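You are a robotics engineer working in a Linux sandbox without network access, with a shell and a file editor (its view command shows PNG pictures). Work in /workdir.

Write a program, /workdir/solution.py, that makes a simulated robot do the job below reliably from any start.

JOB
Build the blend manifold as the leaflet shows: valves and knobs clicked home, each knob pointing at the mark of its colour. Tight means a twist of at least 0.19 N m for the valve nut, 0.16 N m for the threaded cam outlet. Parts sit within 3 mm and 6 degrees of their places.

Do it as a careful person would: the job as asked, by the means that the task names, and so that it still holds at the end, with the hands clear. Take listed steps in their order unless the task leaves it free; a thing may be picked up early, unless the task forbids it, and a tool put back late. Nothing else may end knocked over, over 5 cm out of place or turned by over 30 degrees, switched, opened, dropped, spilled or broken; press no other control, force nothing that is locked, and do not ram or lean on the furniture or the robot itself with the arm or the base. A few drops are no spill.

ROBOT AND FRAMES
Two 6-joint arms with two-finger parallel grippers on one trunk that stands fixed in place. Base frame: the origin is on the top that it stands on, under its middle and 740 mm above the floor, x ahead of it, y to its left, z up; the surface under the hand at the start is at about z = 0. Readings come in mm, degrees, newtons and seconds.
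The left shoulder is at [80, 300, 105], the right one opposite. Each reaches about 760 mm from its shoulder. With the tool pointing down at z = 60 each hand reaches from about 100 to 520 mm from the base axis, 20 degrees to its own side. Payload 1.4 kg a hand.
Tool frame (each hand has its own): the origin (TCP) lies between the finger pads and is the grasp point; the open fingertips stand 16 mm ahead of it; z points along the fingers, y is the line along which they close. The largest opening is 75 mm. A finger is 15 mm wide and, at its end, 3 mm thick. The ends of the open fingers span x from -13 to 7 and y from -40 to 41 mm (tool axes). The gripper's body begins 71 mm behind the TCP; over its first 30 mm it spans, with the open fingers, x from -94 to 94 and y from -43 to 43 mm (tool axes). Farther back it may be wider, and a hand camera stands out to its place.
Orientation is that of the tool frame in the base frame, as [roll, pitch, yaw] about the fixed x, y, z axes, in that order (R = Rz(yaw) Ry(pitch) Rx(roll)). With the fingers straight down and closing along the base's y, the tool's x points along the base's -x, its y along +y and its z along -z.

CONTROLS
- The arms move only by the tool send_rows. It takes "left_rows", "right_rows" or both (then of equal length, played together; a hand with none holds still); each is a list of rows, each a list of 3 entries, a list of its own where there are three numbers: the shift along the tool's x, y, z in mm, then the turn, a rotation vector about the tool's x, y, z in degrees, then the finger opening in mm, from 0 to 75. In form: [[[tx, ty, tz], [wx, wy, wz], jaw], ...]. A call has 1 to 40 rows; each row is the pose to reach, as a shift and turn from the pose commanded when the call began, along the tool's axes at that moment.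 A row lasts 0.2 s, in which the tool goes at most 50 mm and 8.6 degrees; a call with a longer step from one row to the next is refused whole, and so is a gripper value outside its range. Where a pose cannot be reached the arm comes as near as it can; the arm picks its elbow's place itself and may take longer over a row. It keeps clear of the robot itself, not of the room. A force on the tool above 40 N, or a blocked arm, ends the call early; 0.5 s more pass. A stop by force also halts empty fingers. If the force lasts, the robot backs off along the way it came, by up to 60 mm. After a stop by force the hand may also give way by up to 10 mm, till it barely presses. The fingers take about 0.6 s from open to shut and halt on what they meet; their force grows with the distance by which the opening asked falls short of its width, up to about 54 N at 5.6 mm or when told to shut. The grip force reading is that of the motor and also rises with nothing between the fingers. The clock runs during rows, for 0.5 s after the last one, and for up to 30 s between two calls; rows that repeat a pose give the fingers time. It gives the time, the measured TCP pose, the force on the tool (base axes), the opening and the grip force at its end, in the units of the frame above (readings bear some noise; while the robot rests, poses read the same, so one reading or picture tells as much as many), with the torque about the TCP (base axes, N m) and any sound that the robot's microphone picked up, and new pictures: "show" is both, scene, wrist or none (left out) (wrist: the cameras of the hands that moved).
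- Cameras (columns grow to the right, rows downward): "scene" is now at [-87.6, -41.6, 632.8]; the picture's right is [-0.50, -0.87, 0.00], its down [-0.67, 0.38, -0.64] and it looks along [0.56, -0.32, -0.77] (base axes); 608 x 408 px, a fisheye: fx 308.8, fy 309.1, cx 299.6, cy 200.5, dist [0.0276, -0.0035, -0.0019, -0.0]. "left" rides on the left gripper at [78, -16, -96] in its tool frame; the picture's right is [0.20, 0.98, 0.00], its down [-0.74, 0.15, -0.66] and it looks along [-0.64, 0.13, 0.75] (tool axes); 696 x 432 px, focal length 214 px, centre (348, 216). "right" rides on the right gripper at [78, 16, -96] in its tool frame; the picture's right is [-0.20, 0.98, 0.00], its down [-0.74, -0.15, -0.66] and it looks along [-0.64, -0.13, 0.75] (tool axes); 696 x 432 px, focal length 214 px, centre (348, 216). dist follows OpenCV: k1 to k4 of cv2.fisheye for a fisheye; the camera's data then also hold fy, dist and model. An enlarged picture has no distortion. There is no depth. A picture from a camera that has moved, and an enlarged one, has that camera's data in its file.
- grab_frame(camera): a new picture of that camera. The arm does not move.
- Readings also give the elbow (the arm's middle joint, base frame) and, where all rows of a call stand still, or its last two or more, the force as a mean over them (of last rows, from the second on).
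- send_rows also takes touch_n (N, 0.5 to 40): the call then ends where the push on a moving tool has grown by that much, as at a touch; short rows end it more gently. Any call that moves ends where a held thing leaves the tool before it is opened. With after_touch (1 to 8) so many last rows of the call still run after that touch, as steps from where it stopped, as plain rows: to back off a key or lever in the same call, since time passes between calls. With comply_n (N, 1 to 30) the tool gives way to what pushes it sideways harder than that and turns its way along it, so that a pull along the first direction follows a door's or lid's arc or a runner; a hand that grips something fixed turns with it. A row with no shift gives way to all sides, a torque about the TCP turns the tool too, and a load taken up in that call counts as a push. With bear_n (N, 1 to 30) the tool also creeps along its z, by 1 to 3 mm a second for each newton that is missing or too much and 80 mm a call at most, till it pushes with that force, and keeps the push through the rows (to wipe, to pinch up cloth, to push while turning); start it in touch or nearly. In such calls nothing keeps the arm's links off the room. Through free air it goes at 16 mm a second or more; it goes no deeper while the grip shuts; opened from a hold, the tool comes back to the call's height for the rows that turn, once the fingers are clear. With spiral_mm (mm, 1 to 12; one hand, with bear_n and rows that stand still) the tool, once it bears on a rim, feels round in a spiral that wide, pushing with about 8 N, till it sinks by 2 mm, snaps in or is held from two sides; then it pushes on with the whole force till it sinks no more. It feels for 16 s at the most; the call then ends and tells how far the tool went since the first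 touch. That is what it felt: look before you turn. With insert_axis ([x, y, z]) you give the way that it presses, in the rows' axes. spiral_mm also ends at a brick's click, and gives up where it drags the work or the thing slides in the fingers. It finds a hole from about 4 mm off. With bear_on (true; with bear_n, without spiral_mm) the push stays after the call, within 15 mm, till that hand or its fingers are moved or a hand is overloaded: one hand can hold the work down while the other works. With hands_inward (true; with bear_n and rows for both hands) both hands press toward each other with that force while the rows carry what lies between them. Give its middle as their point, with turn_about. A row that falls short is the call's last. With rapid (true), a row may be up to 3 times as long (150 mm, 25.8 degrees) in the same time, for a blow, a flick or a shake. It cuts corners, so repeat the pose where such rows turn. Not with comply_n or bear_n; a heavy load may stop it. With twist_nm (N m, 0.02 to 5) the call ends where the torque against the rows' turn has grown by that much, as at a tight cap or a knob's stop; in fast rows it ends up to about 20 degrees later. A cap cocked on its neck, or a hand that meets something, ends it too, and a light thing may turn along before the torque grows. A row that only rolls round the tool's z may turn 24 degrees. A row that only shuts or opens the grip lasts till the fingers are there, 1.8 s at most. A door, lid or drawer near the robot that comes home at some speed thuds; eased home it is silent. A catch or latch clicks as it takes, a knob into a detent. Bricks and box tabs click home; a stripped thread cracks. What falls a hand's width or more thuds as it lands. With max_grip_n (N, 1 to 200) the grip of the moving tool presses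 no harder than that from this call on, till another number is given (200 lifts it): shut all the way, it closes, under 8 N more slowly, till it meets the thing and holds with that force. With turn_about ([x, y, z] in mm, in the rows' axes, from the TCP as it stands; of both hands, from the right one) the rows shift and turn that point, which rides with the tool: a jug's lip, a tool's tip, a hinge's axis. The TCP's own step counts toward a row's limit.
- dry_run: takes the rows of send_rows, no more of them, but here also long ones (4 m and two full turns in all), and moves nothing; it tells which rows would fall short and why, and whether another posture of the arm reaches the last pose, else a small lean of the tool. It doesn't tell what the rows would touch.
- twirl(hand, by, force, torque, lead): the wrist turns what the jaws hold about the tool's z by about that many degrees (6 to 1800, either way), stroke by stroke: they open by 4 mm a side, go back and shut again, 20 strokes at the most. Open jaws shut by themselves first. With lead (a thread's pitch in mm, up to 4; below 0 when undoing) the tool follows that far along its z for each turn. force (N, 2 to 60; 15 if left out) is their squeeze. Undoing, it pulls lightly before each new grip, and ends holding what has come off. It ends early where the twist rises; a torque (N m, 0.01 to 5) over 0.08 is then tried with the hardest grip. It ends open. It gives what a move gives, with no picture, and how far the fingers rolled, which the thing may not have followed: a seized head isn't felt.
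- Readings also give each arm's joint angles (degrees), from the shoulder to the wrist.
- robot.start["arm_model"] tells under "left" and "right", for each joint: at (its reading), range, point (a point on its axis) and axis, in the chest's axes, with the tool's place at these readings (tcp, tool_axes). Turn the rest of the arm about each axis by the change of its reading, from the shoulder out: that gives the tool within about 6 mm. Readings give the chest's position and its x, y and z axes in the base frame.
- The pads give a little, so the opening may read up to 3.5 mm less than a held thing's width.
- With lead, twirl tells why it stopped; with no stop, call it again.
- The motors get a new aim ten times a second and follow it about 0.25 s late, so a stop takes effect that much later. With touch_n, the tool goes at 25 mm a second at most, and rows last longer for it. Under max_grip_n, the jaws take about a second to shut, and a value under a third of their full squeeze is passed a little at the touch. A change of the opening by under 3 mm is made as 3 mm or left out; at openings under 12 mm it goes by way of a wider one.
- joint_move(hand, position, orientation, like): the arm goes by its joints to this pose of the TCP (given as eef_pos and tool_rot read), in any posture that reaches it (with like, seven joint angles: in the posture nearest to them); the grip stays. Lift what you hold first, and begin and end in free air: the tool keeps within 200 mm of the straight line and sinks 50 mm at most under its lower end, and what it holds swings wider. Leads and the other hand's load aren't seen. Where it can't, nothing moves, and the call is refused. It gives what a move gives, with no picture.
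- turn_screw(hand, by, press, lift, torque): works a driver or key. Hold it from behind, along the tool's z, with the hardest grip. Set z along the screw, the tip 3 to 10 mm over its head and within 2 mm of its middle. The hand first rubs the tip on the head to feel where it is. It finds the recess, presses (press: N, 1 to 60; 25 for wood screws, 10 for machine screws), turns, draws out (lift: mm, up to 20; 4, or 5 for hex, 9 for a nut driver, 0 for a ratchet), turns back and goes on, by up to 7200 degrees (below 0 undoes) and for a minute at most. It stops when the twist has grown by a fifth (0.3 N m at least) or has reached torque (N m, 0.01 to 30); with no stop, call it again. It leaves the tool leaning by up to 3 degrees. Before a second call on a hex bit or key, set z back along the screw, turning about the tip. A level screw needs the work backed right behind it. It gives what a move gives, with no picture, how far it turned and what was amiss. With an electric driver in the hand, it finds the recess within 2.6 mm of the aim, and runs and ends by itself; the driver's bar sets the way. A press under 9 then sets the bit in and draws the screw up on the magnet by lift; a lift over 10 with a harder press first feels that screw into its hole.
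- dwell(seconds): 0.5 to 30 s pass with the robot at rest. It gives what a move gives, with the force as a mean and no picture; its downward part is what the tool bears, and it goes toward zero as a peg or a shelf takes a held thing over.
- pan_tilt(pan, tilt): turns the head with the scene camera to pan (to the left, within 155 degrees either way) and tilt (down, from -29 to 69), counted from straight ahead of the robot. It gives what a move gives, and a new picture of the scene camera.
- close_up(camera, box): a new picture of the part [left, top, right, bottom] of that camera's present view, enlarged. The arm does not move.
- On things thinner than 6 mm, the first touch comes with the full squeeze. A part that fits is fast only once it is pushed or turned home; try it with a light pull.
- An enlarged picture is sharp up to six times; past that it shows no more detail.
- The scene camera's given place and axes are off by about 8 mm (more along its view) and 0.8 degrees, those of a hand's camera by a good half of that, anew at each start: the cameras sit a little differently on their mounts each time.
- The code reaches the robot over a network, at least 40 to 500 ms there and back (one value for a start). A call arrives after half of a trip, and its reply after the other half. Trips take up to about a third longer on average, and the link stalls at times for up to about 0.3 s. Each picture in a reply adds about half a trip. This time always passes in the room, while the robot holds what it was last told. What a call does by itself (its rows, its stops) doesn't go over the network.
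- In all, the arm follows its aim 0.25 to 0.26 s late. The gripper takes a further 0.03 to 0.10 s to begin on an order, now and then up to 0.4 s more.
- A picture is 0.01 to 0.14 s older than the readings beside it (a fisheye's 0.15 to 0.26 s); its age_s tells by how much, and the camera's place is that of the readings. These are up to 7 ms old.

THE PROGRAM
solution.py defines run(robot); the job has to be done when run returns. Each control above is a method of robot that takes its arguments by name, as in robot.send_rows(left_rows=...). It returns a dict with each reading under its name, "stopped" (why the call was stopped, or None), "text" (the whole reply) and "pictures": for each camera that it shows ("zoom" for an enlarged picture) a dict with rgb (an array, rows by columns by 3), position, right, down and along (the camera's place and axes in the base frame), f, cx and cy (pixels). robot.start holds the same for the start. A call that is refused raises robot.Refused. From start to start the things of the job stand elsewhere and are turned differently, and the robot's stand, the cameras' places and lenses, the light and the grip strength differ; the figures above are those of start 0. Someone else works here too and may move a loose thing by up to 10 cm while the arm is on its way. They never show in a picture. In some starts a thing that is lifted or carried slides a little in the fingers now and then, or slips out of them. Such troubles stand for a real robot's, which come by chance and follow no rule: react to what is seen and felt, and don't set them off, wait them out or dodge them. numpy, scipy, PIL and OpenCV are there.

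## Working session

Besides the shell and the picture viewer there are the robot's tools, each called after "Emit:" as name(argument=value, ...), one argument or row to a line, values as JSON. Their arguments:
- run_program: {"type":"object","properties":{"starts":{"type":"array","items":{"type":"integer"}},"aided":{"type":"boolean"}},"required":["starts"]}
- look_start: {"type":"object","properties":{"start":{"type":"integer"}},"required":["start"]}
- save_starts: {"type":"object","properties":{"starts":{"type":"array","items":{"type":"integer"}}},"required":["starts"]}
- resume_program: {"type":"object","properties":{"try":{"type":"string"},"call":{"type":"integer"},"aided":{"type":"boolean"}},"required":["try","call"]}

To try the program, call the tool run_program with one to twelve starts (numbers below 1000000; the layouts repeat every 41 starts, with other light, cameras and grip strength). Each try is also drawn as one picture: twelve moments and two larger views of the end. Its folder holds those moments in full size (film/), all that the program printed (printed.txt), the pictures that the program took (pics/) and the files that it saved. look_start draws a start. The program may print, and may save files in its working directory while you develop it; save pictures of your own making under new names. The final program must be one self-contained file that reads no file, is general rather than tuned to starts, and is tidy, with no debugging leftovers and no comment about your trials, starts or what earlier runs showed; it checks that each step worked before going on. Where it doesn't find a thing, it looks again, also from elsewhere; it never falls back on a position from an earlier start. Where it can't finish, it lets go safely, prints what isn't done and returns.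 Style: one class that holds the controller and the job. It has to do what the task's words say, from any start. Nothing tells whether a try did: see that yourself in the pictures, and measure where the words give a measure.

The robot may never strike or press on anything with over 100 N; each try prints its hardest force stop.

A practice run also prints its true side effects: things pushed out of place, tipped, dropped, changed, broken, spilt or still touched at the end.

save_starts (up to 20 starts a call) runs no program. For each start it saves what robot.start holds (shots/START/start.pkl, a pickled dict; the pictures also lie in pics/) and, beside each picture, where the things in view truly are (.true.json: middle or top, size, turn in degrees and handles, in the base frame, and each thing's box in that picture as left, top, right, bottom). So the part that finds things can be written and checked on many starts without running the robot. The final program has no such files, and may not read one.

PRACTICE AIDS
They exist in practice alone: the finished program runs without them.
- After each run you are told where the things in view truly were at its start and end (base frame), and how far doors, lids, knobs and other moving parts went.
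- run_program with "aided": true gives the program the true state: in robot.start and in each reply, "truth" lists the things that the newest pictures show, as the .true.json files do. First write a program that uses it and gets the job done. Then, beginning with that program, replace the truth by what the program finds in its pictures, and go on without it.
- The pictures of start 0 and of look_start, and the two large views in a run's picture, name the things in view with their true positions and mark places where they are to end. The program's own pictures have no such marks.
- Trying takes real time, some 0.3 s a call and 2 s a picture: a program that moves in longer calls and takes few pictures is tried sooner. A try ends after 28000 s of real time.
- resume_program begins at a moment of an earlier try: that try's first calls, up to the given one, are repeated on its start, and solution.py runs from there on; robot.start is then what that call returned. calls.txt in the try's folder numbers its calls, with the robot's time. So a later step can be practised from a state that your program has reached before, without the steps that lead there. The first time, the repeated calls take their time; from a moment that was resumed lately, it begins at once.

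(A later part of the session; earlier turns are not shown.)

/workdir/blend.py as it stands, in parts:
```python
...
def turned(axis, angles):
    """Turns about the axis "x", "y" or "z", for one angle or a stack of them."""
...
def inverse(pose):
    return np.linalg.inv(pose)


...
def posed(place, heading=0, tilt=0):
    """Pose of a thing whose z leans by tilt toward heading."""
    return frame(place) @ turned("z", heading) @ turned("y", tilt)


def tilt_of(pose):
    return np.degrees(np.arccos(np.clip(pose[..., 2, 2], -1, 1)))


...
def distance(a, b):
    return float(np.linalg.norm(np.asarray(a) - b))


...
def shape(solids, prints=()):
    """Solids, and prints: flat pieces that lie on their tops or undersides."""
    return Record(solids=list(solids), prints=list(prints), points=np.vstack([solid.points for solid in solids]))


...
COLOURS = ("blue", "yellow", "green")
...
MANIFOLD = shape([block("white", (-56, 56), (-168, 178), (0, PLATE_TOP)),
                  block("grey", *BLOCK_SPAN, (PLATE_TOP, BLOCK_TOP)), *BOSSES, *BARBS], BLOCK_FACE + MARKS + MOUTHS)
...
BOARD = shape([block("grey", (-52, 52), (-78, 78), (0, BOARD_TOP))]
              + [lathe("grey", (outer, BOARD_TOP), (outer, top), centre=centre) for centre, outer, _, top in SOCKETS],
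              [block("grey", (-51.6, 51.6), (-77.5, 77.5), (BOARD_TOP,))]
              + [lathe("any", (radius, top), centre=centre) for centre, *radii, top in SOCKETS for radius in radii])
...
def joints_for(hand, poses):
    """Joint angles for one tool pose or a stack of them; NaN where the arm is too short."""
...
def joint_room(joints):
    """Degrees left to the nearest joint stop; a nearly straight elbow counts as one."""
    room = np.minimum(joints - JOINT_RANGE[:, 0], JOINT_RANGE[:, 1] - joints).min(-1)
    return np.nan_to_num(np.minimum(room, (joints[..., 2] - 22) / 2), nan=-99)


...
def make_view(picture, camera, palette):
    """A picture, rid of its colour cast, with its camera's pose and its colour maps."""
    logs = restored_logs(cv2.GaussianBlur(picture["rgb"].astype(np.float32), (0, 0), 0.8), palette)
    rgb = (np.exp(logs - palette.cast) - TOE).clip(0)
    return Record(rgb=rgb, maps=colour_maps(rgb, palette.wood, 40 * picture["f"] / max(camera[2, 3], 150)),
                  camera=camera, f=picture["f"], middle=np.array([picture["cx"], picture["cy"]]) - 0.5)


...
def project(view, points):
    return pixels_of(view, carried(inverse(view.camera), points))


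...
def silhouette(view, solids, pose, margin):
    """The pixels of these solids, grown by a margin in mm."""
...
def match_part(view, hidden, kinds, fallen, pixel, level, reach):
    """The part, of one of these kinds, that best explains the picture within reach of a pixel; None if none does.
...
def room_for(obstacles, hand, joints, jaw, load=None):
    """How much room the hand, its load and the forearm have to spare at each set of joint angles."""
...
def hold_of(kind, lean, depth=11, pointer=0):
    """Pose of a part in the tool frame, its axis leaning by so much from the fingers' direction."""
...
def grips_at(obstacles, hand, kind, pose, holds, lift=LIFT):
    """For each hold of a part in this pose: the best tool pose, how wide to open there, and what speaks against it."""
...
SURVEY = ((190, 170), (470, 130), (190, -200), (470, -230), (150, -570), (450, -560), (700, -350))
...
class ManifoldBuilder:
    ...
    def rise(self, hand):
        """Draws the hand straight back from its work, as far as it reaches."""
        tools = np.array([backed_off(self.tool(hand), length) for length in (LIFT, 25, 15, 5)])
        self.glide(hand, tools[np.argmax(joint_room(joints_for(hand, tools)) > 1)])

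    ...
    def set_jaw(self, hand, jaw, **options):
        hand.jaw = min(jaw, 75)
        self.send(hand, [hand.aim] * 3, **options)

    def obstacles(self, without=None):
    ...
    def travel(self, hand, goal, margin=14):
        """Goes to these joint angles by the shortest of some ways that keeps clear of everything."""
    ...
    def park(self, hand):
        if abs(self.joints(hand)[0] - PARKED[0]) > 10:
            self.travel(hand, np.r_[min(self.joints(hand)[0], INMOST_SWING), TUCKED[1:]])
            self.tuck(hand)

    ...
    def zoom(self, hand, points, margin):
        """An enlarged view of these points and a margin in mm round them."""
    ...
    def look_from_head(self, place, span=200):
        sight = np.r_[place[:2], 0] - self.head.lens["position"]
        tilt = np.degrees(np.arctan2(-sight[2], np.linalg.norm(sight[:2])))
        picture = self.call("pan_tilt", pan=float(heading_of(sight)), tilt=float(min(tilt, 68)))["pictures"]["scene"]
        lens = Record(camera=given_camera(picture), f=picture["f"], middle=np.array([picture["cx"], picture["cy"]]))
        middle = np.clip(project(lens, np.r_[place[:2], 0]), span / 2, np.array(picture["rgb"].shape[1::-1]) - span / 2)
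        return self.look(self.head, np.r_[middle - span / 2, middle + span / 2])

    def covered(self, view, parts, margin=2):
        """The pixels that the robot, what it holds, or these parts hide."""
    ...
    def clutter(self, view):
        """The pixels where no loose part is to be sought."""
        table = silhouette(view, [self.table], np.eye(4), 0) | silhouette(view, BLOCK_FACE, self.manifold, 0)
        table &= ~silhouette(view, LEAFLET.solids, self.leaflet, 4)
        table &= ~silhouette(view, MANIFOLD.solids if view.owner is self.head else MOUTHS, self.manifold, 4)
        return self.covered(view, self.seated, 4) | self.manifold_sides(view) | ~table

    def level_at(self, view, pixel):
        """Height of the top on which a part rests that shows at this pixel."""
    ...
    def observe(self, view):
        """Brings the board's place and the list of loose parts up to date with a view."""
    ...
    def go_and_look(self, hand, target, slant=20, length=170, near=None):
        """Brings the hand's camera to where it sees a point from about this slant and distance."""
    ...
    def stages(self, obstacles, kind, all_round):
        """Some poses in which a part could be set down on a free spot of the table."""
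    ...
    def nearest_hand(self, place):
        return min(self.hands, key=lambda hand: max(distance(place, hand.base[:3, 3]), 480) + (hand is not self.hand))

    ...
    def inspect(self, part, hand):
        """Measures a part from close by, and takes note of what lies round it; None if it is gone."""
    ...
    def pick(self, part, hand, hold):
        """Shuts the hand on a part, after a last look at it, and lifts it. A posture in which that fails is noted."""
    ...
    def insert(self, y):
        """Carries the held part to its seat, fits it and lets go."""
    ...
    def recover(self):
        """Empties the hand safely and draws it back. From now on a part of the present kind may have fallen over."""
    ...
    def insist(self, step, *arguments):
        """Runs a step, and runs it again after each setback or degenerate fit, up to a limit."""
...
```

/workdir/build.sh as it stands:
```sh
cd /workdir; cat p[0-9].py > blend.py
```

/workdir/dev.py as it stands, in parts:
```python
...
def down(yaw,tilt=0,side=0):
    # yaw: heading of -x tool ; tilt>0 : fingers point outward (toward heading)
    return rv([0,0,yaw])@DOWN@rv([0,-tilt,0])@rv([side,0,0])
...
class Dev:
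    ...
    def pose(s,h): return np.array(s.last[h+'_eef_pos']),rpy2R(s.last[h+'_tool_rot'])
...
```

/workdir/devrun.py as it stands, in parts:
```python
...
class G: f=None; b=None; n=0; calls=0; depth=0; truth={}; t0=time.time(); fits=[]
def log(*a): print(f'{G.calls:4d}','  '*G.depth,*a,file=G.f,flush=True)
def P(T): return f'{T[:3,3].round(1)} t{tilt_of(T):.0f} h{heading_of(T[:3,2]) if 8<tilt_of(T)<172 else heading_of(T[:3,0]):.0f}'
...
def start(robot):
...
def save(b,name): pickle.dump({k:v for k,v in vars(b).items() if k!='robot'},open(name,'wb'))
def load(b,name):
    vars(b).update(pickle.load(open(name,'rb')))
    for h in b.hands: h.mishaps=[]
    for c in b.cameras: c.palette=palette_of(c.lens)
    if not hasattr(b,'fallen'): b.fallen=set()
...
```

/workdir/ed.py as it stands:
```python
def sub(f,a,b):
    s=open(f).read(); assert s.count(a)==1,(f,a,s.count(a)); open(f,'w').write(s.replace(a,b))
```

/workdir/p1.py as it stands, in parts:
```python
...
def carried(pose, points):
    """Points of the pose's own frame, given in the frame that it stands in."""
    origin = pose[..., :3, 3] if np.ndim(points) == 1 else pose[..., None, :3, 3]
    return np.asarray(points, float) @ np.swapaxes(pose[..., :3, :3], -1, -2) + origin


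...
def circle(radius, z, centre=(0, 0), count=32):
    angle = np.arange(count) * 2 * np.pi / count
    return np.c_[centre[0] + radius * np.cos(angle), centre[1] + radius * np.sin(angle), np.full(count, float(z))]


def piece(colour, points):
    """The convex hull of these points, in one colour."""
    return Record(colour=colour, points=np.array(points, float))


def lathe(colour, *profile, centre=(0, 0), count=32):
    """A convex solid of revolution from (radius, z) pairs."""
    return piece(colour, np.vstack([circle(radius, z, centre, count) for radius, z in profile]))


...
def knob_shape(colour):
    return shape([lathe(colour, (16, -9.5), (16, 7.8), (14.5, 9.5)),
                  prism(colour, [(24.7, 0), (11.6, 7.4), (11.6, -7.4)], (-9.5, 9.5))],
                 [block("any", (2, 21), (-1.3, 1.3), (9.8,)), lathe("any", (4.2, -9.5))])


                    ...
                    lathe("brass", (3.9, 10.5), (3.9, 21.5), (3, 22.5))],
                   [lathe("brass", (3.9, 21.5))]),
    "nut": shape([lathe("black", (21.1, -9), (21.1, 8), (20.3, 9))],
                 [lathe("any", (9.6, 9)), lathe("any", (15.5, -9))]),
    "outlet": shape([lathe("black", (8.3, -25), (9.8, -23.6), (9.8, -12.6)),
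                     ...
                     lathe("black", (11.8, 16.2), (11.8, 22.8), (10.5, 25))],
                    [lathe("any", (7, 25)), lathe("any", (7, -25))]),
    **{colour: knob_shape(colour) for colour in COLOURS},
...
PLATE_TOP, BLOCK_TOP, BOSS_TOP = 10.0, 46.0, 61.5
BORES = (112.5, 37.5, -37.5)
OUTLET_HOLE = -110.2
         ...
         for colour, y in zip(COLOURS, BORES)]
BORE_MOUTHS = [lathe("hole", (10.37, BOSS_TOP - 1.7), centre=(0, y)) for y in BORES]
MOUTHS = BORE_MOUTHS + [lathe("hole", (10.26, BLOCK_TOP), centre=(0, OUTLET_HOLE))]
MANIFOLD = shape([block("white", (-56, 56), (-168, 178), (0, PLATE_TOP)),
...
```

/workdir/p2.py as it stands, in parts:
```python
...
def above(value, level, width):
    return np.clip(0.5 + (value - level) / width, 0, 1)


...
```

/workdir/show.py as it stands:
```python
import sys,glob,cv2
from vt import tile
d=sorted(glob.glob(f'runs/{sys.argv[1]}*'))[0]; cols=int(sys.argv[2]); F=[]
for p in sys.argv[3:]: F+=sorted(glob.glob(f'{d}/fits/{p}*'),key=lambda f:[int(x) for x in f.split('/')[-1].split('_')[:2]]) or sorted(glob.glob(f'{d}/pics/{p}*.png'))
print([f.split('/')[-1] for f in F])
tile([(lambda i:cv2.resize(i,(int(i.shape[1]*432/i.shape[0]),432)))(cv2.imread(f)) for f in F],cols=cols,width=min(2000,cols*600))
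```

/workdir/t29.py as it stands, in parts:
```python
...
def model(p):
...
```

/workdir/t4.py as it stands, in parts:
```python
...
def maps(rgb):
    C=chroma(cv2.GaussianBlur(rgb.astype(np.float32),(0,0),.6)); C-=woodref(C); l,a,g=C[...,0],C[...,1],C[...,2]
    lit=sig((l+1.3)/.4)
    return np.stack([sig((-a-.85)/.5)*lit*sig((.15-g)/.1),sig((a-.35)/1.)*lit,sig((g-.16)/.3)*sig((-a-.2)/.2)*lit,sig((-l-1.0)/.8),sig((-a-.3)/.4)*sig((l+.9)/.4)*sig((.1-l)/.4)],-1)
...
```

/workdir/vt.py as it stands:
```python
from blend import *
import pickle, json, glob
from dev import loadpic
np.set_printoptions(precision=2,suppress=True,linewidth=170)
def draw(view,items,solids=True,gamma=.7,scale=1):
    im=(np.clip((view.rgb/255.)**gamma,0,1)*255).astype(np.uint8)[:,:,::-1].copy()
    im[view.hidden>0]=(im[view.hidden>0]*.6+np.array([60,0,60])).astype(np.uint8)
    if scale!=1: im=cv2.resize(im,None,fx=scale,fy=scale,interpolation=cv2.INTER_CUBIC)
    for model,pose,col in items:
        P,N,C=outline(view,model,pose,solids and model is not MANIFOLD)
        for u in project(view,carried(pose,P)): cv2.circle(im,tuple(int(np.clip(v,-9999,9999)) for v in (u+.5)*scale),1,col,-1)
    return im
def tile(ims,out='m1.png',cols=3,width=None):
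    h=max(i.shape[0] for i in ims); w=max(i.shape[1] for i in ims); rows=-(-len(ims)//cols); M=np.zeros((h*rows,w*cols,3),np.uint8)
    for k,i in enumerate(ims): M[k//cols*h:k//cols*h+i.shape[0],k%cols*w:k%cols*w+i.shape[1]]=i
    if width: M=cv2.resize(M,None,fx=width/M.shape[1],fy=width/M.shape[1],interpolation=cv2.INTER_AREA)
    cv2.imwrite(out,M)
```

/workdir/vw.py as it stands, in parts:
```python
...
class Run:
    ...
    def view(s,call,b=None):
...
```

```bash
cd /workdir; python show.py 071_start218 3 532_ 539_ 544_ 565_ 567_ 572_ 575_ 671_ 805_
```

```text
[]Traceback (most recent call last):
  File "/workdir/show.py", line 6, in <module>
    tile([(lambda i:cv2.resize(i,(int(i.shape[1]*432/i.shape[0]),432)))(cv2.imread(f)) for f in F],cols=cols,width=min(2000,cols*600))
    ~~~~^^^^^^^^^^^^^^^^^^^^^^^^^^^^^^^^^^^^^^^^^^^^^^^^^^^^^^^^^^^^^^^^^^^^^^^^^^^^^^^^^^^^^^^^^^^^^^^^^^^^^^^^^^^^^^^^^^^^^^^^^^^^^^
  File "/workdir/vt.py", line 14, in tile
    h=max(i.shape[0] for i in ims); w=max(i.shape[1] for i in ims); rows=-(-len(ims)//cols); M=np.zeros((h*rows,w*cols,3),np.uint8)
ValueError: max() iterable argument is empty
```

View /workdir/m1.png

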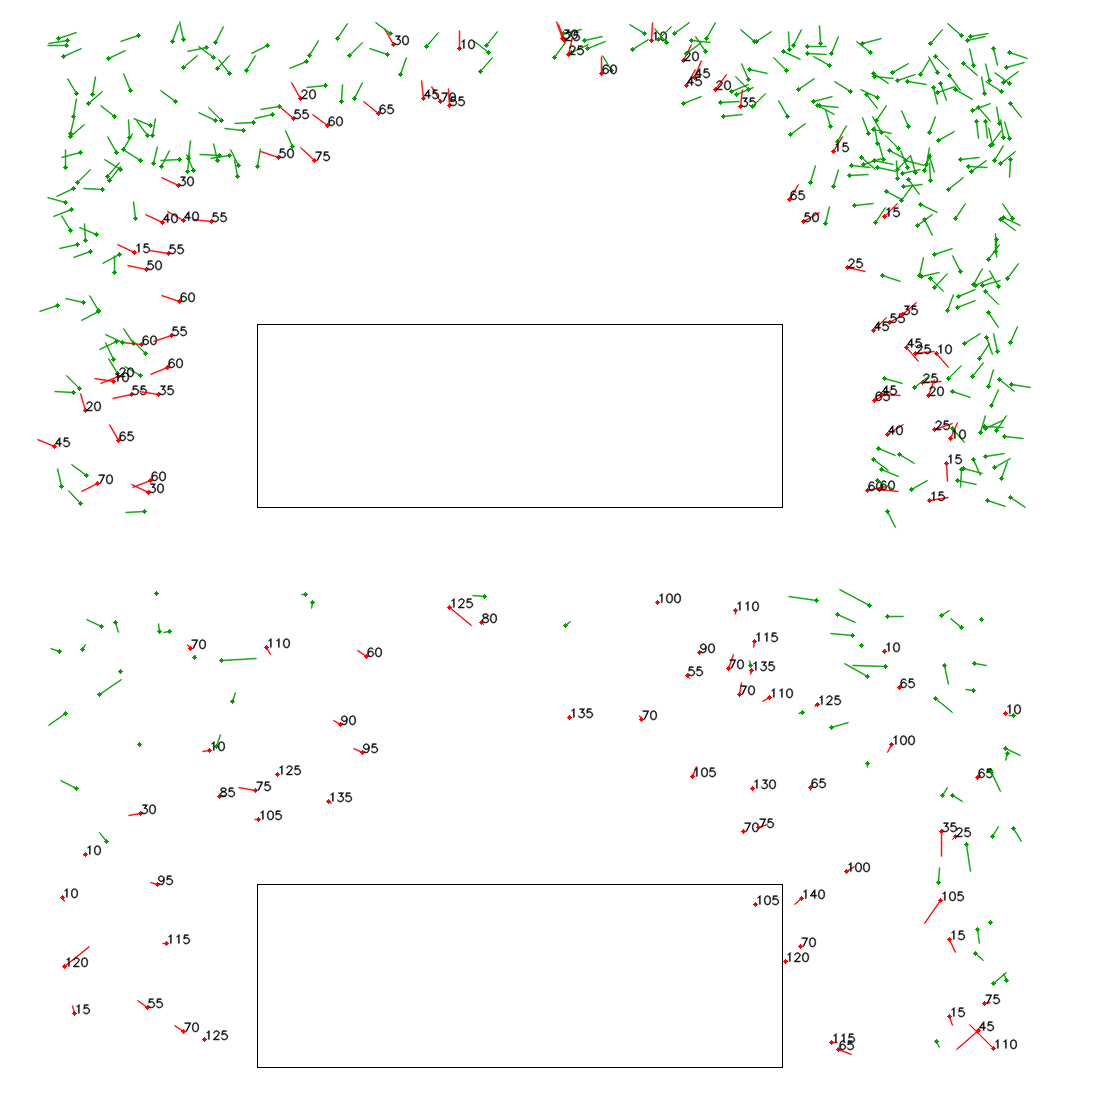

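```bash
cd /workdir; ls runs/071_start218/pics | grep png | sort -n | awk -F_ '$1>500 && $1<830{printf "%s ", $1}'; echo; sed -n 80,120p devrun.py
```

```text
581 582 584 585 587 592 597 598 601 602 603 604 605 606 607 608 609 610 611 612 613 614 617 618 620 625 627 628 663 664 712 722 723 725 726 728 733 735 736 777 778 829 
    b=start(robot); blend.print=log
    try:
        if robot.start['time_s']==0: b.insist(b.prepare)
        for n in range(len(b.seated),last):
            save(b,f'state_{n}_{G.calls}.pkl'); log('=== STEP',n,STEPS[n],'t',b.reading['time_s'],'real',round(time.time()-G.t0)); b.insist(b.attempt,n)
        save(b,f'state_{last}_{G.calls}.pkl'); b.park(b.hand); log('=== DONE real',round(time.time()-G.t0),'cpu',round(time.process_time()),'rss',__import__('resource').getrusage(0).ru_maxrss//1000)
        if last==13: b.look_from_head(b.manifold[:3,3],190)
    except Exception: log('=== FAILED',traceback.format_exc())
```

```bash
cd /workdir; python show.py 071_start218 3 585_ 592_ 598_ 618_ 620_ 625_ 628_ 726_ 728_
```

```text
['585_zoom.png', '592_zoom.png', '598_zoom.png', '618_zoom.png', '620_zoom.png', '625_zoom.png', '628_zoom.png', '726_zoom.png', '728_zoom.png']
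```

View /workdir/m1.png

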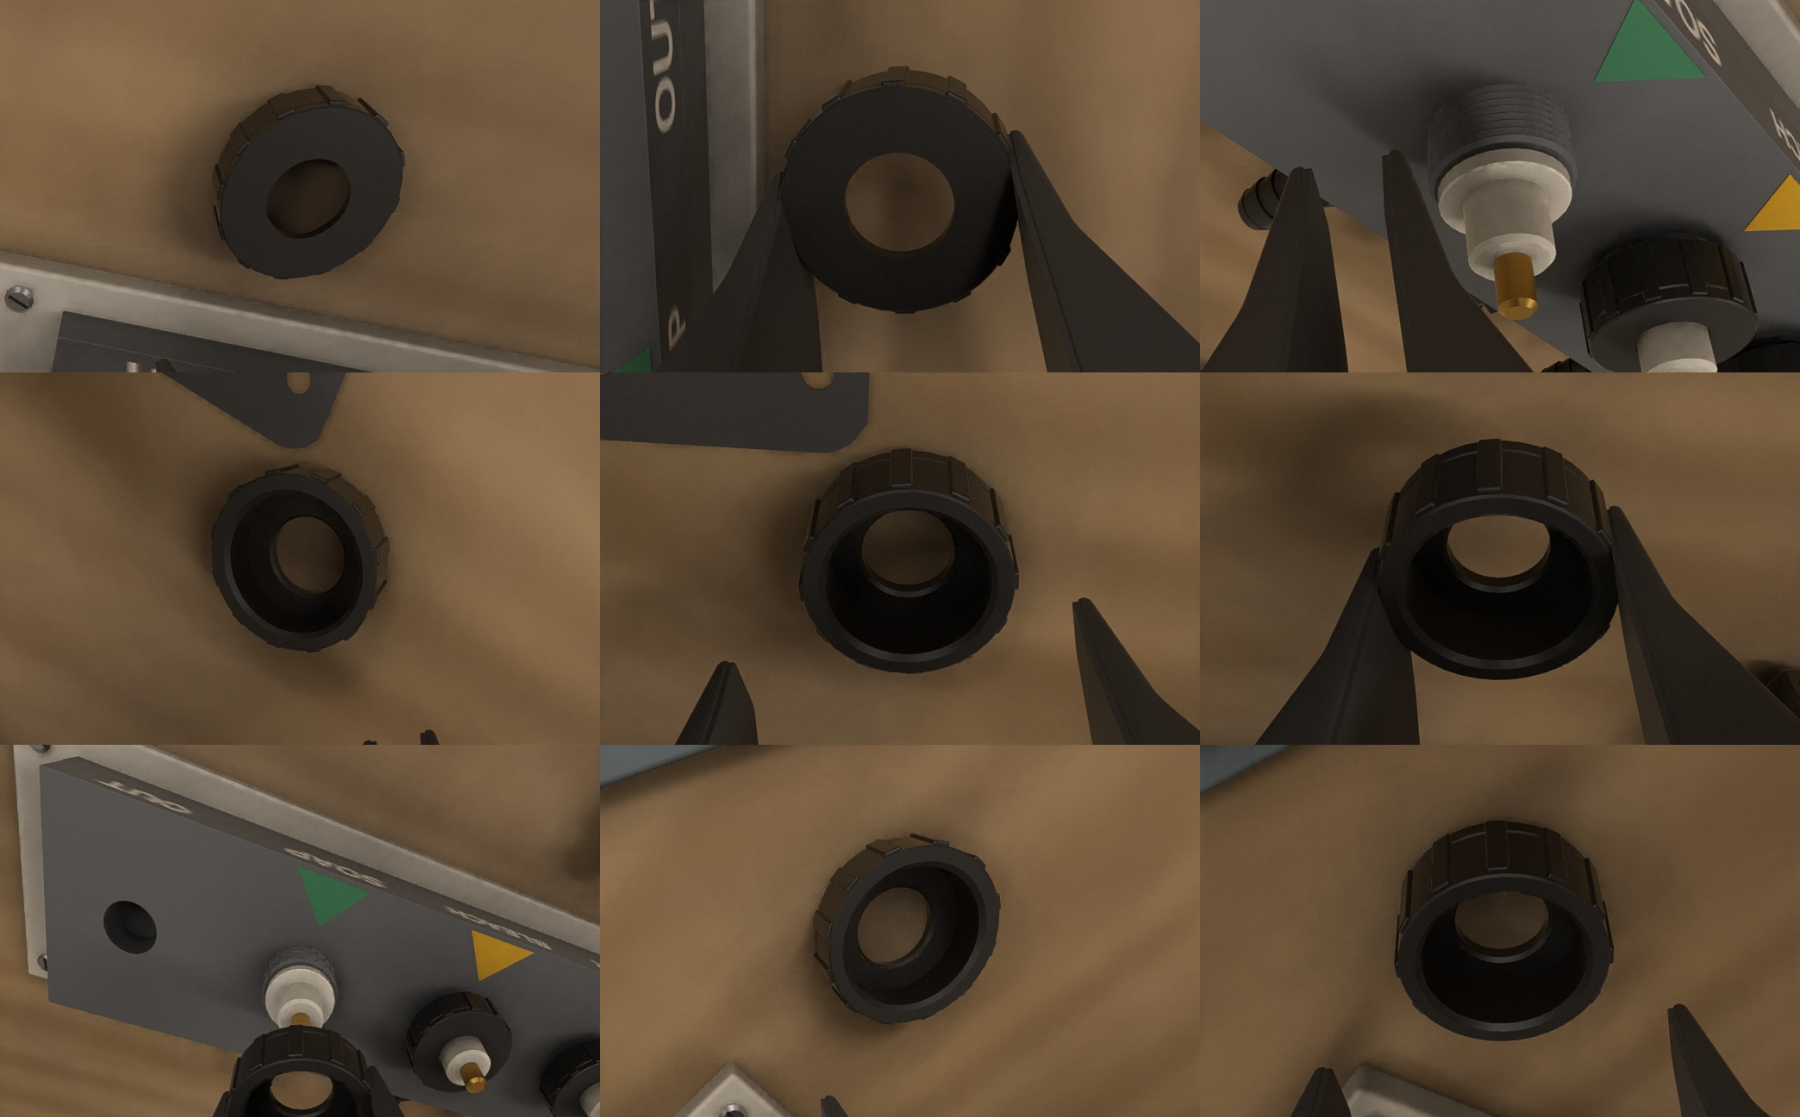

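```bash
cd /workdir; mkdir -p bak11; cp p?.py blend.py bak11/
cat > flip.py <<'EOF'
from devrun import *
def collect(robot):
    b=start(robot); blend.print=log; S=[]
    b.insist(b.prepare); b.kind='nut'
    def shots(part,tag,slants):
        hand=b.nearest_hand(part.pose[:3,3]); place=part.pose[:3,3]
        for sl in slants:
            with suppress(Setback):
                b.setbacks=3; b.go_and_look(hand,place,sl); b.setbacks=0
                v=b.zoom(hand,place[None],48); pic=b.reading['pictures']['zoom']
                others=[p for p in b.loose if p is not part]
                grey=silhouette(v,MANIFOLD.solids,b.manifold,4)|silhouette(v,BOARD.solids,b.board,4)
                px=project(v,place)
                S.append(dict(pic={k:pic[k] for k in('rgb','f','cx','cy')},camera=v.camera,palette=hand.palette,hidden=np.packbits(b.clutter(v)|b.covered(v,others)),grey=np.packbits(grey),pixel=px,level=b.level_at(v,px),kind=part.kind,tag=tag,place=place))
        b.setbacks=0
    def flip(part):
        hand=b.nearest_hand(part.pose[:3,3]); part=b.inspect(part,hand)
        if part is None: return
        kind=part.kind; holds=np.array([hold_of(kind,l) for l in (50,40,-30,30)])
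        g=grips_at(b.obstacles(part),hand,kind,part.pose,holds); costs=g.costs+[0,2,5,5]
        if not np.isfinite(costs.min()): return
        b.pick(part,hand,holds[np.argmin(costs)])
        obs=b.obstacles(); spots=np.array([s[:3,3] for s in b.stages(obs,'nut',False)]); u=b.random.uniform; n=20000
        poses=turned('z',u(0,360,n))@turned('y',u(115,180,n))@turned('z',u(0,360,n))
        poses[:,:3,3]=spots[b.random.integers(len(spots),size=n)]*(1,1,0)+np.c_[np.zeros((n,2)),u(30,110,n)]
        j=joints_for(hand,poses@inverse(b.held.hold)); k=np.flatnonzero(joint_room(j)>6)
        k=k[room_for(obs,hand,j[k],60,b.held)>6]
        best=k[np.argmin(poses[k,2,3]-1.5*tilt_of(poses[k]))]; log('drop',P(poses[best]))
        b.travel(hand,j[best]); b.held=None; b.set_jaw(hand,60)
        b.fallen.add(kind); b.loose.append(Record(kind=kind,pose=posed((*poses[best][:2,3],9)),seen=.1))
        b.rise(hand); b.park(hand)
        for place in SURVEY: b.observe(b.look_from_head(place))
    for part in [p for p in b.loose if p.kind in ('nut',*COLOURS)]:
        part=min(b.loose,key=lambda q:distance(q.pose[:3,3],part.pose[:3,3]))
        shots(part,'before',(20,45))
        try: flip(part)
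        except (Setback,ValueError) as e: log('skip',e); b.recover()
    for part in [p for p in b.loose if p.kind in ('nut',*COLOURS)]:
        shots(part,'after',(20,20,35,45))
    b.park(b.hand); save(b,f'state_0_{G.calls}.pkl')
    pickle.dump(S,open('views.pkl','wb')); print(len(S),'views')
EOF
cat > solution.py <<'EOF'
import os; os.environ["OPENBLAS_NUM_THREADS"]="1"
import sys; sys.path.insert(0,'/workdir')
from flip import collect
def run(robot): collect(robot)
EOF
python -c "import solution"
```

```text
(no output)
```

Emit:
run_program(
  starts=[218,70,87,205,224,233],
)

```text
start 218: the program ran to its end; ended at 458 s after 258 calls; force stops 0; side effects: none; picture: runs/072_start218/film.png
truly, at the start (base frame, mm): check ball middle [227.0, 212.0, 8.0], turned -12.0 degrees; check ball middle [486.0, 54.0, 8.0], turned 14.0 degrees; check ball middle [399.0, -164.0, 8.0], turned 59.0 degrees; metering valve middle [320.0, 235.0, 14.0], turned 118.0 degrees; valve nut middle [453.0, -534.0, 9.0], turned -154.0 degrees; blue knob middle [184.0, -593.0, 10.0], turned -56.0 degrees; metering valve middle [401.0, 146.0, 14.0], turned -126.0 degrees; valve nut middle [207.0, -294.0, 9.0], turned 67.0 degrees; metering valve middle [240.0, -4.0, 12.0], turned 126.0 degrees; valve nut middle [412.0, -428.0, 9.0], turned 125.0 degrees; green knob middle [356.0, -569.0, 10.0], turned 96.0 degrees; threaded cam outlet middle [201.0, -110.0, 14.0], turned -118.0 degrees; leaflet middle [595.0, -189.0, 133.0], turned -86.0 degrees; manifold parts board middle [149.0, 62.0, 9.0], turned -121.0 degrees
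truly, at the end (base frame, mm): check ball middle [227.0, 212.0, 8.0], turned -12.0 degrees; check ball middle [486.0, 54.0, 8.0], turned 14.0 degrees; metering valve middle [320.0, 235.0, 14.0], turned 118.0 degrees; valve nut middle [319.0, 39.0, 9.0], turned -24.0 degrees; blue knob middle [161.0, -638.0, 10.0], turned 87.0 degrees; metering valve middle [401.0, 146.0, 14.0], turned -126.0 degrees; valve nut middle [108.0, -93.0, 9.0], turned 6.0 degrees; yellow knob middle [190.0, -497.0, 10.0], turned -46.0 degrees; metering valve middle [240.0, -4.0, 12.0], turned 126.0 degrees; valve nut middle [336.0, -462.0, 9.0], turned 110.0 degrees; green knob middle [356.0, -569.0, 10.0], turned 96.0 degrees; threaded cam outlet middle [201.0, -110.0, 14.0], turned -118.0 degrees
36 views

start 70: the program ran to its end; ended at 399 s after 247 calls; force stops 0; side effects: blend nut on the floor; picture: runs/072_start70/film.png
truly, at the start (base frame, mm): metering valve middle [351.0, 102.0, 11.0], turned 120.0 degrees; valve nut middle [444.0, -325.0, 9.0], turned 71.0 degrees; blue knob middle [327.0, -552.0, 10.0], turned -67.0 degrees; metering valve middle [387.0, 122.0, 14.0], turned 61.0 degrees; valve nut middle [184.0, -313.0, 9.0], turned -94.0 degrees; yellow knob middle [255.0, -437.0, 10.0], turned 180.0 degrees; metering valve middle [411.0, -25.0, 12.0], turned -105.0 degrees; valve nut middle [112.0, -506.0, 9.0], turned 37.0 degrees; green knob middle [442.0, -568.0, 10.0], turned -94.0 degrees; threaded cam outlet middle [425.0, 169.0, 14.0], turned 101.0 degrees; leaflet middle [606.0, -143.0, 133.0], turned -88.0 degrees; manifold parts board middle [234.0, 87.0, 9.0], turned -104.0 degrees
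truly, at the end (base frame, mm): check ball middle [310.0, 222.0, 8.0], turned 43.0 degrees; check ball middle [194.0, -82.0, 8.0], turned -55.0 degrees; check ball middle [146.0, -175.0, 8.0], turned -2.0 degrees; metering valve middle [351.0, 102.0, 11.0], turned 120.0 degrees; valve nut middle [414.0, -376.0, 9.0], turned 72.0 degrees; blue knob middle [293.0, -579.0, 10.0], turned -90.0 degrees; metering valve middle [387.0, 122.0, 14.0], turned 61.0 degrees; yellow knob middle [129.0, -544.0, 10.0], turned 135.0 degrees; metering valve middle [411.0, -25.0, 12.0], turned -105.0 degrees; valve nut middle [106.0, -493.0, 9.0], turned 32.0 degrees; green knob middle [132.0, -50.0, 10.0], turned 46.0 degrees; threaded cam outlet middle [425.0, 169.0, 14.0], turned 101.0 degrees
26 views

start 87: the program ran to its end; ended at 395 s after 224 calls; force stops 0; side effects: none; picture: runs/072_start87/film.png
truly, at the start (base frame, mm): check ball middle [464.0, 44.0, 8.0], turned -35.0 degrees; check ball middle [490.0, 54.0, 8.0], turned 176.0 degrees; metering valve middle [313.0, 262.0, 12.0], turned 12.0 degrees; valve nut middle [173.0, -412.0, 9.0], turned -55.0 degrees; blue knob middle [563.0, -583.0, 10.0], turned 119.0 degrees; metering valve middle [414.0, 3.0, 12.0], turned -147.0 degrees; valve nut middle [210.0, -331.0, 9.0], turned 45.0 degrees; yellow knob middle [472.0, -412.0, 10.0], turned 15.0 degrees; metering valve middle [248.0, -40.0, 14.0], turned -53.0 degrees; valve nut middle [322.0, -536.0, 9.0], turned 54.0 degrees; green knob middle [397.0, -472.0, 10.0], turned -9.0 degrees; threaded cam outlet middle [485.0, 102.0, 14.0], turned 49.0 degrees; manifold parts board middle [294.0, 81.0, 9.0], turned -100.0 degrees
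truly, at the end (base frame, mm): check ball middle [464.0, 44.0, 8.0], turned -35.0 degrees; check ball middle [490.0, 54.0, 8.0], turned 176.0 degrees; check ball middle [241.0, -145.0, 8.0], turned -77.0 degrees; metering valve middle [313.0, 262.0, 12.0], turned 12.0 degrees; valve nut middle [132.0, 94.0, 9.0], turned 53.0 degrees; blue knob middle [563.0, -583.0, 10.0], turned 119.0 degrees; metering valve middle [414.0, 3.0, 12.0], turned -147.0 degrees; valve nut middle [125.0, -100.0, 9.0], turned 0.0 degrees; yellow knob middle [472.0, -412.0, 10.0], turned 15.0 degrees; metering valve middle [248.0, -40.0, 14.0], turned -53.0 degrees; valve nut middle [399.0, -535.0, 9.0], turned 59.0 degrees; green knob middle [397.0, -472.0, 10.0], turned -9.0 degrees; threaded cam outlet middle [485.0, 102.0, 14.0], turned 49.0 degrees
36 views

start 205: the program ran to its end; ended at 460 s after 288 calls; force stops 0; side effects: none; picture: runs/072_start205/film.png
truly, at the start (base frame, mm): check ball middle [476.0, 63.0, 8.0], turned -139.0 degrees; metering valve middle [304.0, 201.0, 14.0], turned 130.0 degrees; valve nut middle [337.0, -437.0, 9.0], turned 37.0 degrees; blue knob middle [281.0, -708.0, 10.0], turned 76.0 degrees; metering valve middle [411.0, 132.0, 14.0], turned -174.0 degrees; valve nut middle [423.0, -329.0, 9.0], turned 15.0 degrees; yellow knob middle [194.0, -427.0, 10.0], turned 56.0 degrees; metering valve middle [301.0, 74.0, 23.0], turned -61.0 degrees; valve nut middle [242.0, -505.0, 9.0], turned -99.0 degrees; green knob middle [340.0, -527.0, 10.0], turned 165.0 degrees; threaded cam outlet middle [391.0, 203.0, 14.0], turned 97.0 degrees; manifold parts board middle [253.0, 111.0, 9.0], turned -95.0 degrees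; leaflet middle [581.0, -203.0, 133.0], turned -90.0 degrees
truly, at the end (base frame, mm): 
36 views

start 224: the program ran to its end; ended at 502 s after 295 calls; force stops 0; side effects: none; picture: runs/072_start224/film.png
truly, at the start (base frame, mm): check ball middle [465.0, 67.0, 8.0], turned -104.0 degrees; metering valve middle [371.0, 315.0, 14.0], turned -19.0 degrees; valve nut middle [441.0, -138.0, 9.0], turned -163.0 degrees; blue knob middle [294.0, -380.0, 10.0], turned 49.0 degrees; metering valve middle [447.0, 194.0, 14.0], turned -77.0 degrees; valve nut middle [404.0, -241.0, 9.0], turned 77.0 degrees; yellow knob middle [231.0, -314.0, 10.0], turned -89.0 degrees; metering valve middle [368.0, 120.0, 12.0], turned -123.0 degrees; valve nut middle [152.0, -480.0, 9.0], turned -169.0 degrees; green knob middle [438.0, -337.0, 10.0], turned 38.0 degrees; threaded cam outlet middle [434.0, 125.0, 14.0], turned -149.0 degrees; manifold parts board middle [280.0, 195.0, 9.0], turned -90.0 degrees; leaflet middle [604.0, -83.0, 133.0], turned -92.0 degrees
truly, at the end (base frame, mm): 
36 views

start 233: the program ran to its end; ended at 523 s after 311 calls; force stops 0; side effects: none; picture: runs/072_start233/film.png
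truly, at the start (base frame, mm): check ball middle [436.0, 13.0, 8.0], turned -106.0 degrees; metering valve middle [363.0, 161.0, 14.0], turned -124.0 degrees; valve nut middle [173.0, -188.0, 9.0], turned 22.0 degrees; blue knob middle [342.0, -683.0, 10.0], turned -77.0 degrees; metering valve middle [263.0, 131.0, 32.0], turned 98.0 degrees; yellow knob middle [459.0, -430.0, 10.0], turned -86.0 degrees; metering valve middle [469.0, 74.0, 14.0], turned -91.0 degrees; valve nut middle [210.0, -632.0, 9.0], turned 130.0 degrees; green knob middle [384.0, -471.0, 10.0], turned -166.0 degrees; threaded cam outlet middle [454.0, -34.0, 14.0], turned 87.0 degrees; leaflet middle [604.0, -248.0, 133.0], turned -88.0 degrees; manifold parts board middle [235.0, 127.0, 9.0], turned -82.0 degrees
truly, at the end (base frame, mm): 
36 views
```

```bash
cd /workdir; cat > t86.py <<'EOF'
import pickle,glob,cv2,numpy as np
S=[]
for f in sorted(glob.glob('runs/072_*/views.pkl')):
    for s in pickle.load(open(f,'rb')): s['run']=f.split('/')[1][9:]; S.append(s)
pickle.dump(S,open('flipviews.pkl','wb'))
T=[]
for i,s in enumerate(S):
    if s['tag']!='after': continue
    x,y=np.clip(s['pixel'],(150,150),(546,282)).astype(int)
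    im=cv2.resize(s['pic']['rgb'][y-150:y+150,x-150:x+150,::-1],(120,120),interpolation=cv2.INTER_AREA)
    im=(255*(im/255.)**.6).astype(np.uint8)
    cv2.putText(im,str(i),(2,12),0,.45,(255,255,255),1); T.append(im)
while len(T)%16: T.append(0*T[0])
cv2.imwrite('m1.png',np.vstack([np.hstack(T[i:i+16]) for i in range(0,len(T),16)]))
EOF
python t86.py; grep -h "skip\|drop" runs/072_*/log.txt | cut -c1-90 | awk '{print $2,$NF,$(NF-1)}' | sort | uniq -c | sort -rn | head -5
```

```text
     13 skip sequence empty
      2 skip way clear
      2 drop h-146 t116
      1 drop h80 t116
      1 drop h52 t115
```

View /workdir/m1.png

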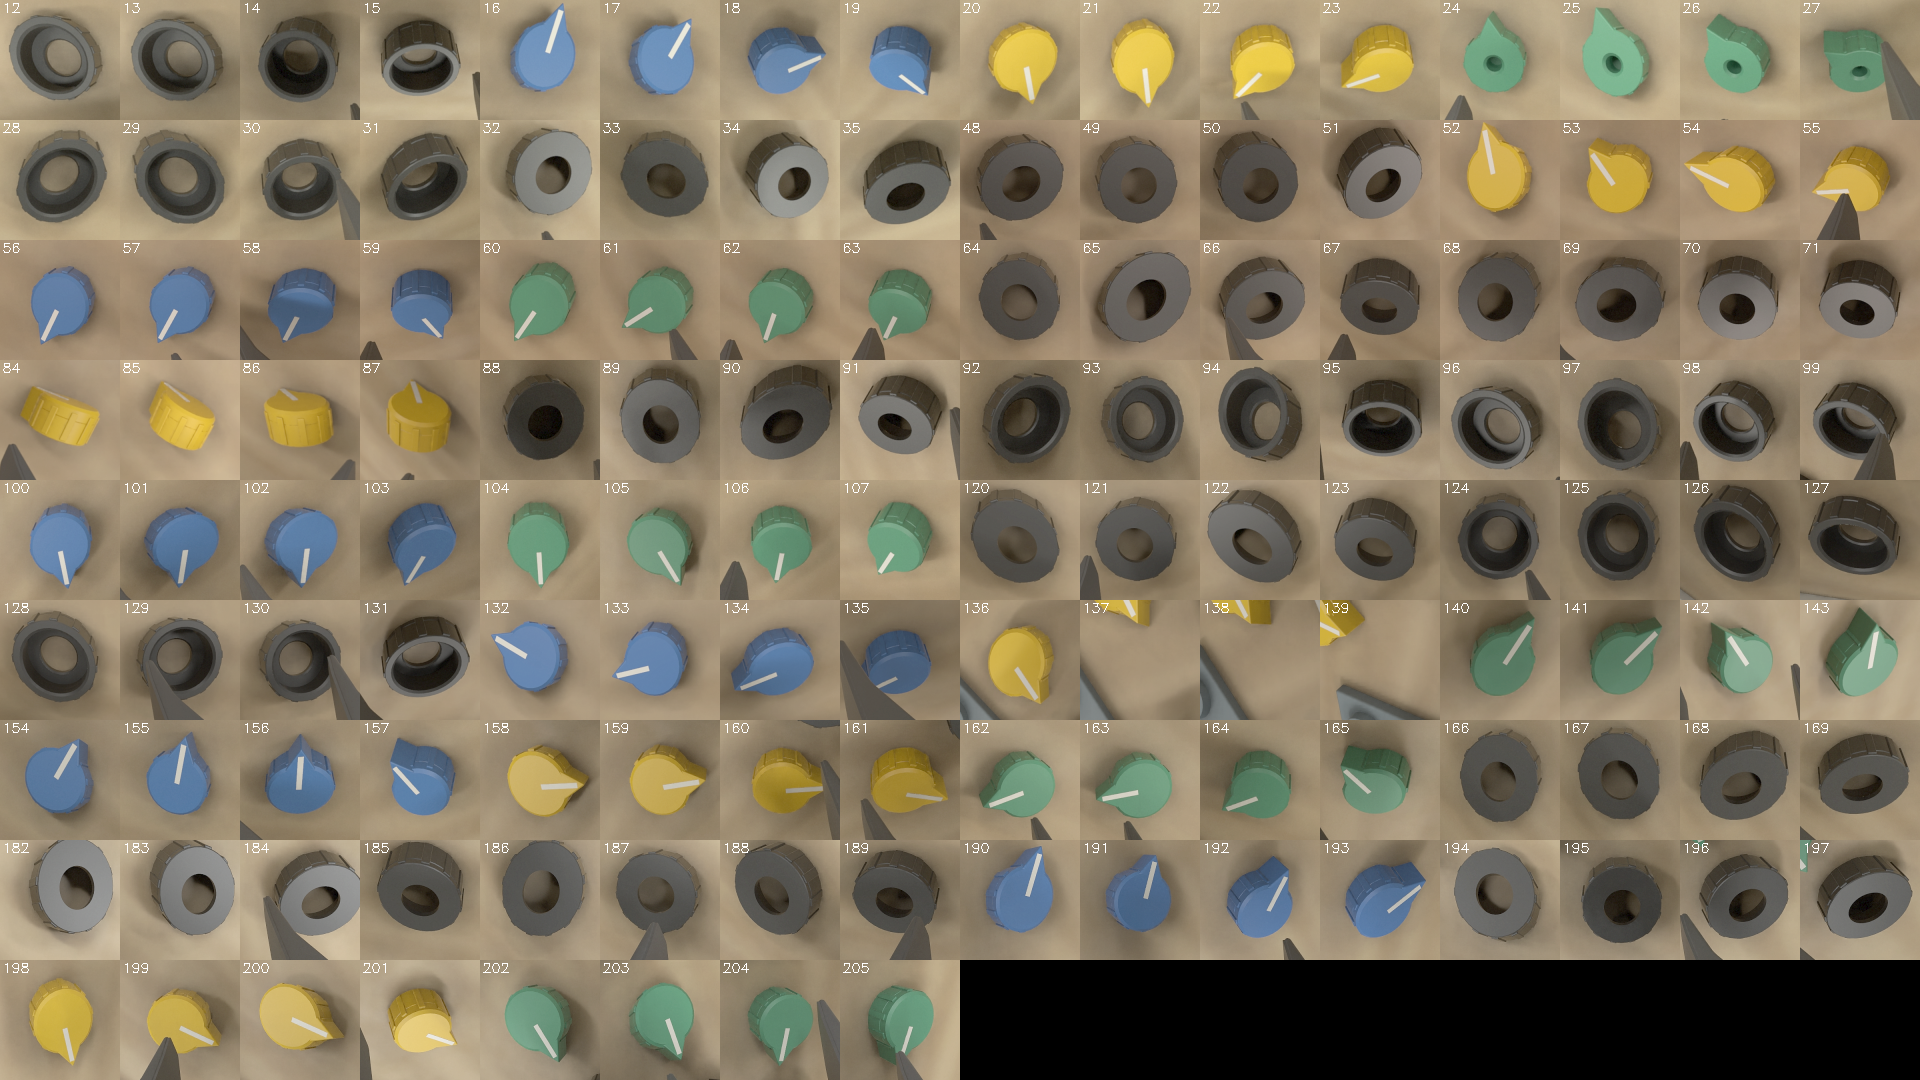

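```bash
cd /workdir; cat > t87.py <<'EOF'
import os; os.environ["OPENBLAS_NUM_THREADS"]="1"
import pickle,sys,cv2,numpy as np, blend
from blend import *
S=pickle.load(open('flipviews.pkl','rb'))
lab={i:180 for r in ((12,16),(28,32),(92,100),(124,132),(24,28)) for i in range(*r)}; lab.update({i:90 for i in range(84,88)})
def view_of(s):
    v=make_view(s['pic'],s['camera'],s['palette']); un=lambda a:np.unpackbits(a).reshape(v.rgb.shape[:2])>0
    v.maps['black']=np.maximum(v.maps['black'],v.maps['glossy black'].clip(0,1)*~un(s['grey']))
    return v,un(s['hidden'])
def hyps(i):
    s=S[i]; v,hid=view_of(s); box={}
    def tr(fr,ev,arg):
        if fr.f_code.co_name!='match_part': return None
        def loc(fr,ev,arg):
            if ev=='return': box.update(fr.f_locals)
            return loc
        return loc
    kinds=['nut','outlet'] if s['kind']=='nut' else [s['kind']]
    sys.settrace(tr); r=match_part(v,hid,kinds,{s['kind']},s['pixel'],s['level'],16); sys.settrace(None)
    return r,box
if __name__=='__main__':
    from collections import Counter,defaultdict
    C=Counter(); M=defaultdict(list)
    for i,s in enumerate(S):
        if i in(137,138,139): continue
        r,box=hyps(i); want=lab.get(i,0); k='nut' if s['kind']=='nut' else 'knob'
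        cls=lambda p:round(tilt_of(p.pose)/90)*90 if p.kind==s['kind'] else -1
        got=None if r is None else cls(r); C[k,want,got]+=1
        good=max([p.merit for p in box['parts'] if cls(p)==want],default=0); bad=max([p.merit for p in box['parts'] if cls(p)!=want],default=0)
        M[k,want].append((round(good-bad,2),i))
    print(sorted(C.items(),key=str))
    for k,m in M.items(): m.sort(); print(k,'median',m[len(m)//2][0],'worst',[(float(a),b) for a,b in m[:8]])
EOF
time python t87.py
```

```text
[(('knob', 0, 0), 96), (('knob', 0, None), 1), (('knob', 180, 180), 4), (('knob', 90, 90), 3), (('knob', 90, None), 1), (('nut', 0, 0), 68), (('nut', 0, 180), 1), (('nut', 0, None), 5), (('nut', 180, 0), 24)]
('nut', 0) median 1.49 worst [(-1.07, 71), (0.0, 112), (0.0, 152), (0.0, 153), (0.0, 174), (0.0, 175), (0.57, 51), (0.58, 122)]
('knob', 0) median 0.41 worst [(0.0, 41), (0.34, 103), (0.34, 141), (0.35, 19), (0.35, 101), (0.35, 102), (0.35, 190), (0.35, 193)]
('nut', 180) median -1.31 worst [(-1.45, 14), (-1.41, 96), (-1.41, 98), (-1.39, 13), (-1.37, 95), (-1.36, 131), (-1.35, 93), (-1.34, 12)]
('knob', 180) median 0.05 worst [(0.03, 27), (0.04, 26), (0.05, 24), (0.14, 25)]
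('knob', 90) median 1.31 worst [(0.0, 86), (0.53, 87), (1.31, 84), (1.38, 85)]
real	0m25.342s
user	0m24.269s
sys	0m1.102s
```

```bash
cd /workdir; grep -n "prints" p?.py | cut -c1-170
```

```text
p1.py:113:def shape(solids, prints=()):
p1.py:114:    """Solids, and prints: flat pieces that lie on their tops or undersides."""
p1.py:115:    return Record(solids=list(solids), prints=list(prints), points=np.vstack([solid.points for solid in solids]))
p2.py:131:def facing_prints(view, model, pose):
p2.py:132:    """The prints that the camera sees; a hole only counts where it is seen from well above."""
p2.py:133:    eye, prints = carried(inverse(pose), view.camera[:3, 3]), []
p2.py:134:    for patch in model.prints:
p2.py:138:            prints.append(patch)
p2.py:139:    return prints
p2.py:145:    solids, prints = model.solids if with_solids else [], facing_prints(view, model, pose)
p2.py:147:    for item in solids + prints:
p3.py:20:    colours = sorted({item.colour for item in model.solids + model.prints} - {"any"})
p3.py:27:        for item in solids + facing_prints(view, model, pose):
p5.py:437:        points = carried(getattr(self, anchor), ANCHORS[anchor].prints[0].points)
p6.py:150:        model = shape(model.solids[1:], model.prints[:1]) if kind in ("valve", "outlet") else model
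```

```bash
cd /workdir; cat > e4.py <<'EOF'
from ed import sub
sub('p1.py','''def piece(colour, points):
    """The convex hull of these points, in one colour."""
    return Record(colour=colour, points=np.array(points, float))
''','''def piece(colour, points, facing=0.2):
    """The convex hull of these points, in one colour.

    As a print, it shows where the sine of the camera's elevation passes facing; below zero, it faces down.
    """
    return Record(colour=colour, points=np.array(points, float), facing=facing)
''')
sub('p1.py','''    """Solids, and prints: flat pieces that lie on their tops or undersides."""''','''    """Solids, and prints: flat pieces that show on them."""''')
sub('p1.py','''lathe("any", (4.2, -9.5))])''','''piece("any", circle(4.2, -9.5), -0.2)])''')
sub('p1.py','''                 [lathe("any", (9.6, 9)), lathe("any", (15.5, -9))]),''','''                 [piece("any", circle(9.6, 9)), piece("black", circle(15.5, -9), -0.2),
                  piece("any", circle(9.6, 8), -0.65)]),''')
sub('p1.py','''[lathe("any", (7, 25)), lathe("any", (7, -25))]),''','''[piece("any", circle(7, 25)), piece("any", circle(7, -25), -0.2)]),''')
sub('p1.py','''[lathe("brass", (3.9, 21.5))]),''','''[piece("brass", circle(3.9, 21.5))]),''')
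sub('p1.py','''BORE_MOUTHS = [lathe("hole", (10.37, BOSS_TOP - 1.7), centre=(0, y)) for y in BORES]
MOUTHS = BORE_MOUTHS + [lathe("hole", (10.26, BLOCK_TOP), centre=(0, OUTLET_HOLE))]''','''BORE_MOUTHS = [piece("hole", circle(10.37, BOSS_TOP - 1.7, (0, y)), 0.7) for y in BORES]
MOUTHS = BORE_MOUTHS + [piece("hole", circle(10.26, BLOCK_TOP, (0, OUTLET_HOLE)), 0.7)]''')
sub('p2.py','''    """The prints that the camera sees; a hole only counts where it is seen from well above."""
    eye, prints = carried(inverse(pose), view.camera[:3, 3]), []
    for patch in model.prints:
        middle = patch.points.mean(0)
        steepness = (eye - middle)[2] / distance(eye, middle) * (-1 if middle[2] < 0 else 1)
        if steepness > (0.7 if patch.colour == "hole" else 0.2):
            prints.append(patch)
    return prints
''','''    """The prints that the camera sees."""
    eye = carried(inverse(pose), view.camera[:3, 3])
    return [patch for patch in model.prints
            if (eye[2] - patch.points[0, 2]) / patch.facing > distance(eye, patch.points.mean(0))]
''')
EOF
python e4.py; sh build.sh; python t87.py
```

```text
[(('knob', 0, 0), 96), (('knob', 0, None), 1), (('knob', 180, 180), 4), (('knob', 90, 90), 3), (('knob', 90, None), 1), (('nut', 0, 0), 68), (('nut', 0, 180), 1), (('nut', 0, None), 5), (('nut', 180, 0), 11), (('nut', 180, 180), 13)]
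('nut', 0) median 0.55 worst [(-1.02, 71), (0.0, 112), (0.0, 152), (0.0, 153), (0.0, 174), (0.0, 175), (0.46, 51), (0.46, 122)]
('knob', 0) median 0.41 worst [(0.0, 41), (0.34, 103), (0.34, 141), (0.35, 19), (0.35, 101), (0.35, 102), (0.35, 190), (0.35, 193)]
('nut', 180) median 0.0 worst [(-0.11, 15), (-0.11, 99), (-0.11, 125), (-0.09, 14), (-0.08, 31), (-0.05, 95), (-0.05, 98), (-0.05, 127)]
('knob', 180) median 0.05 worst [(0.03, 27), (0.04, 26), (0.05, 24), (0.14, 25)]
('knob', 90) median 1.31 worst [(0.0, 86), (0.53, 87), (1.31, 84), (1.38, 85)]
```

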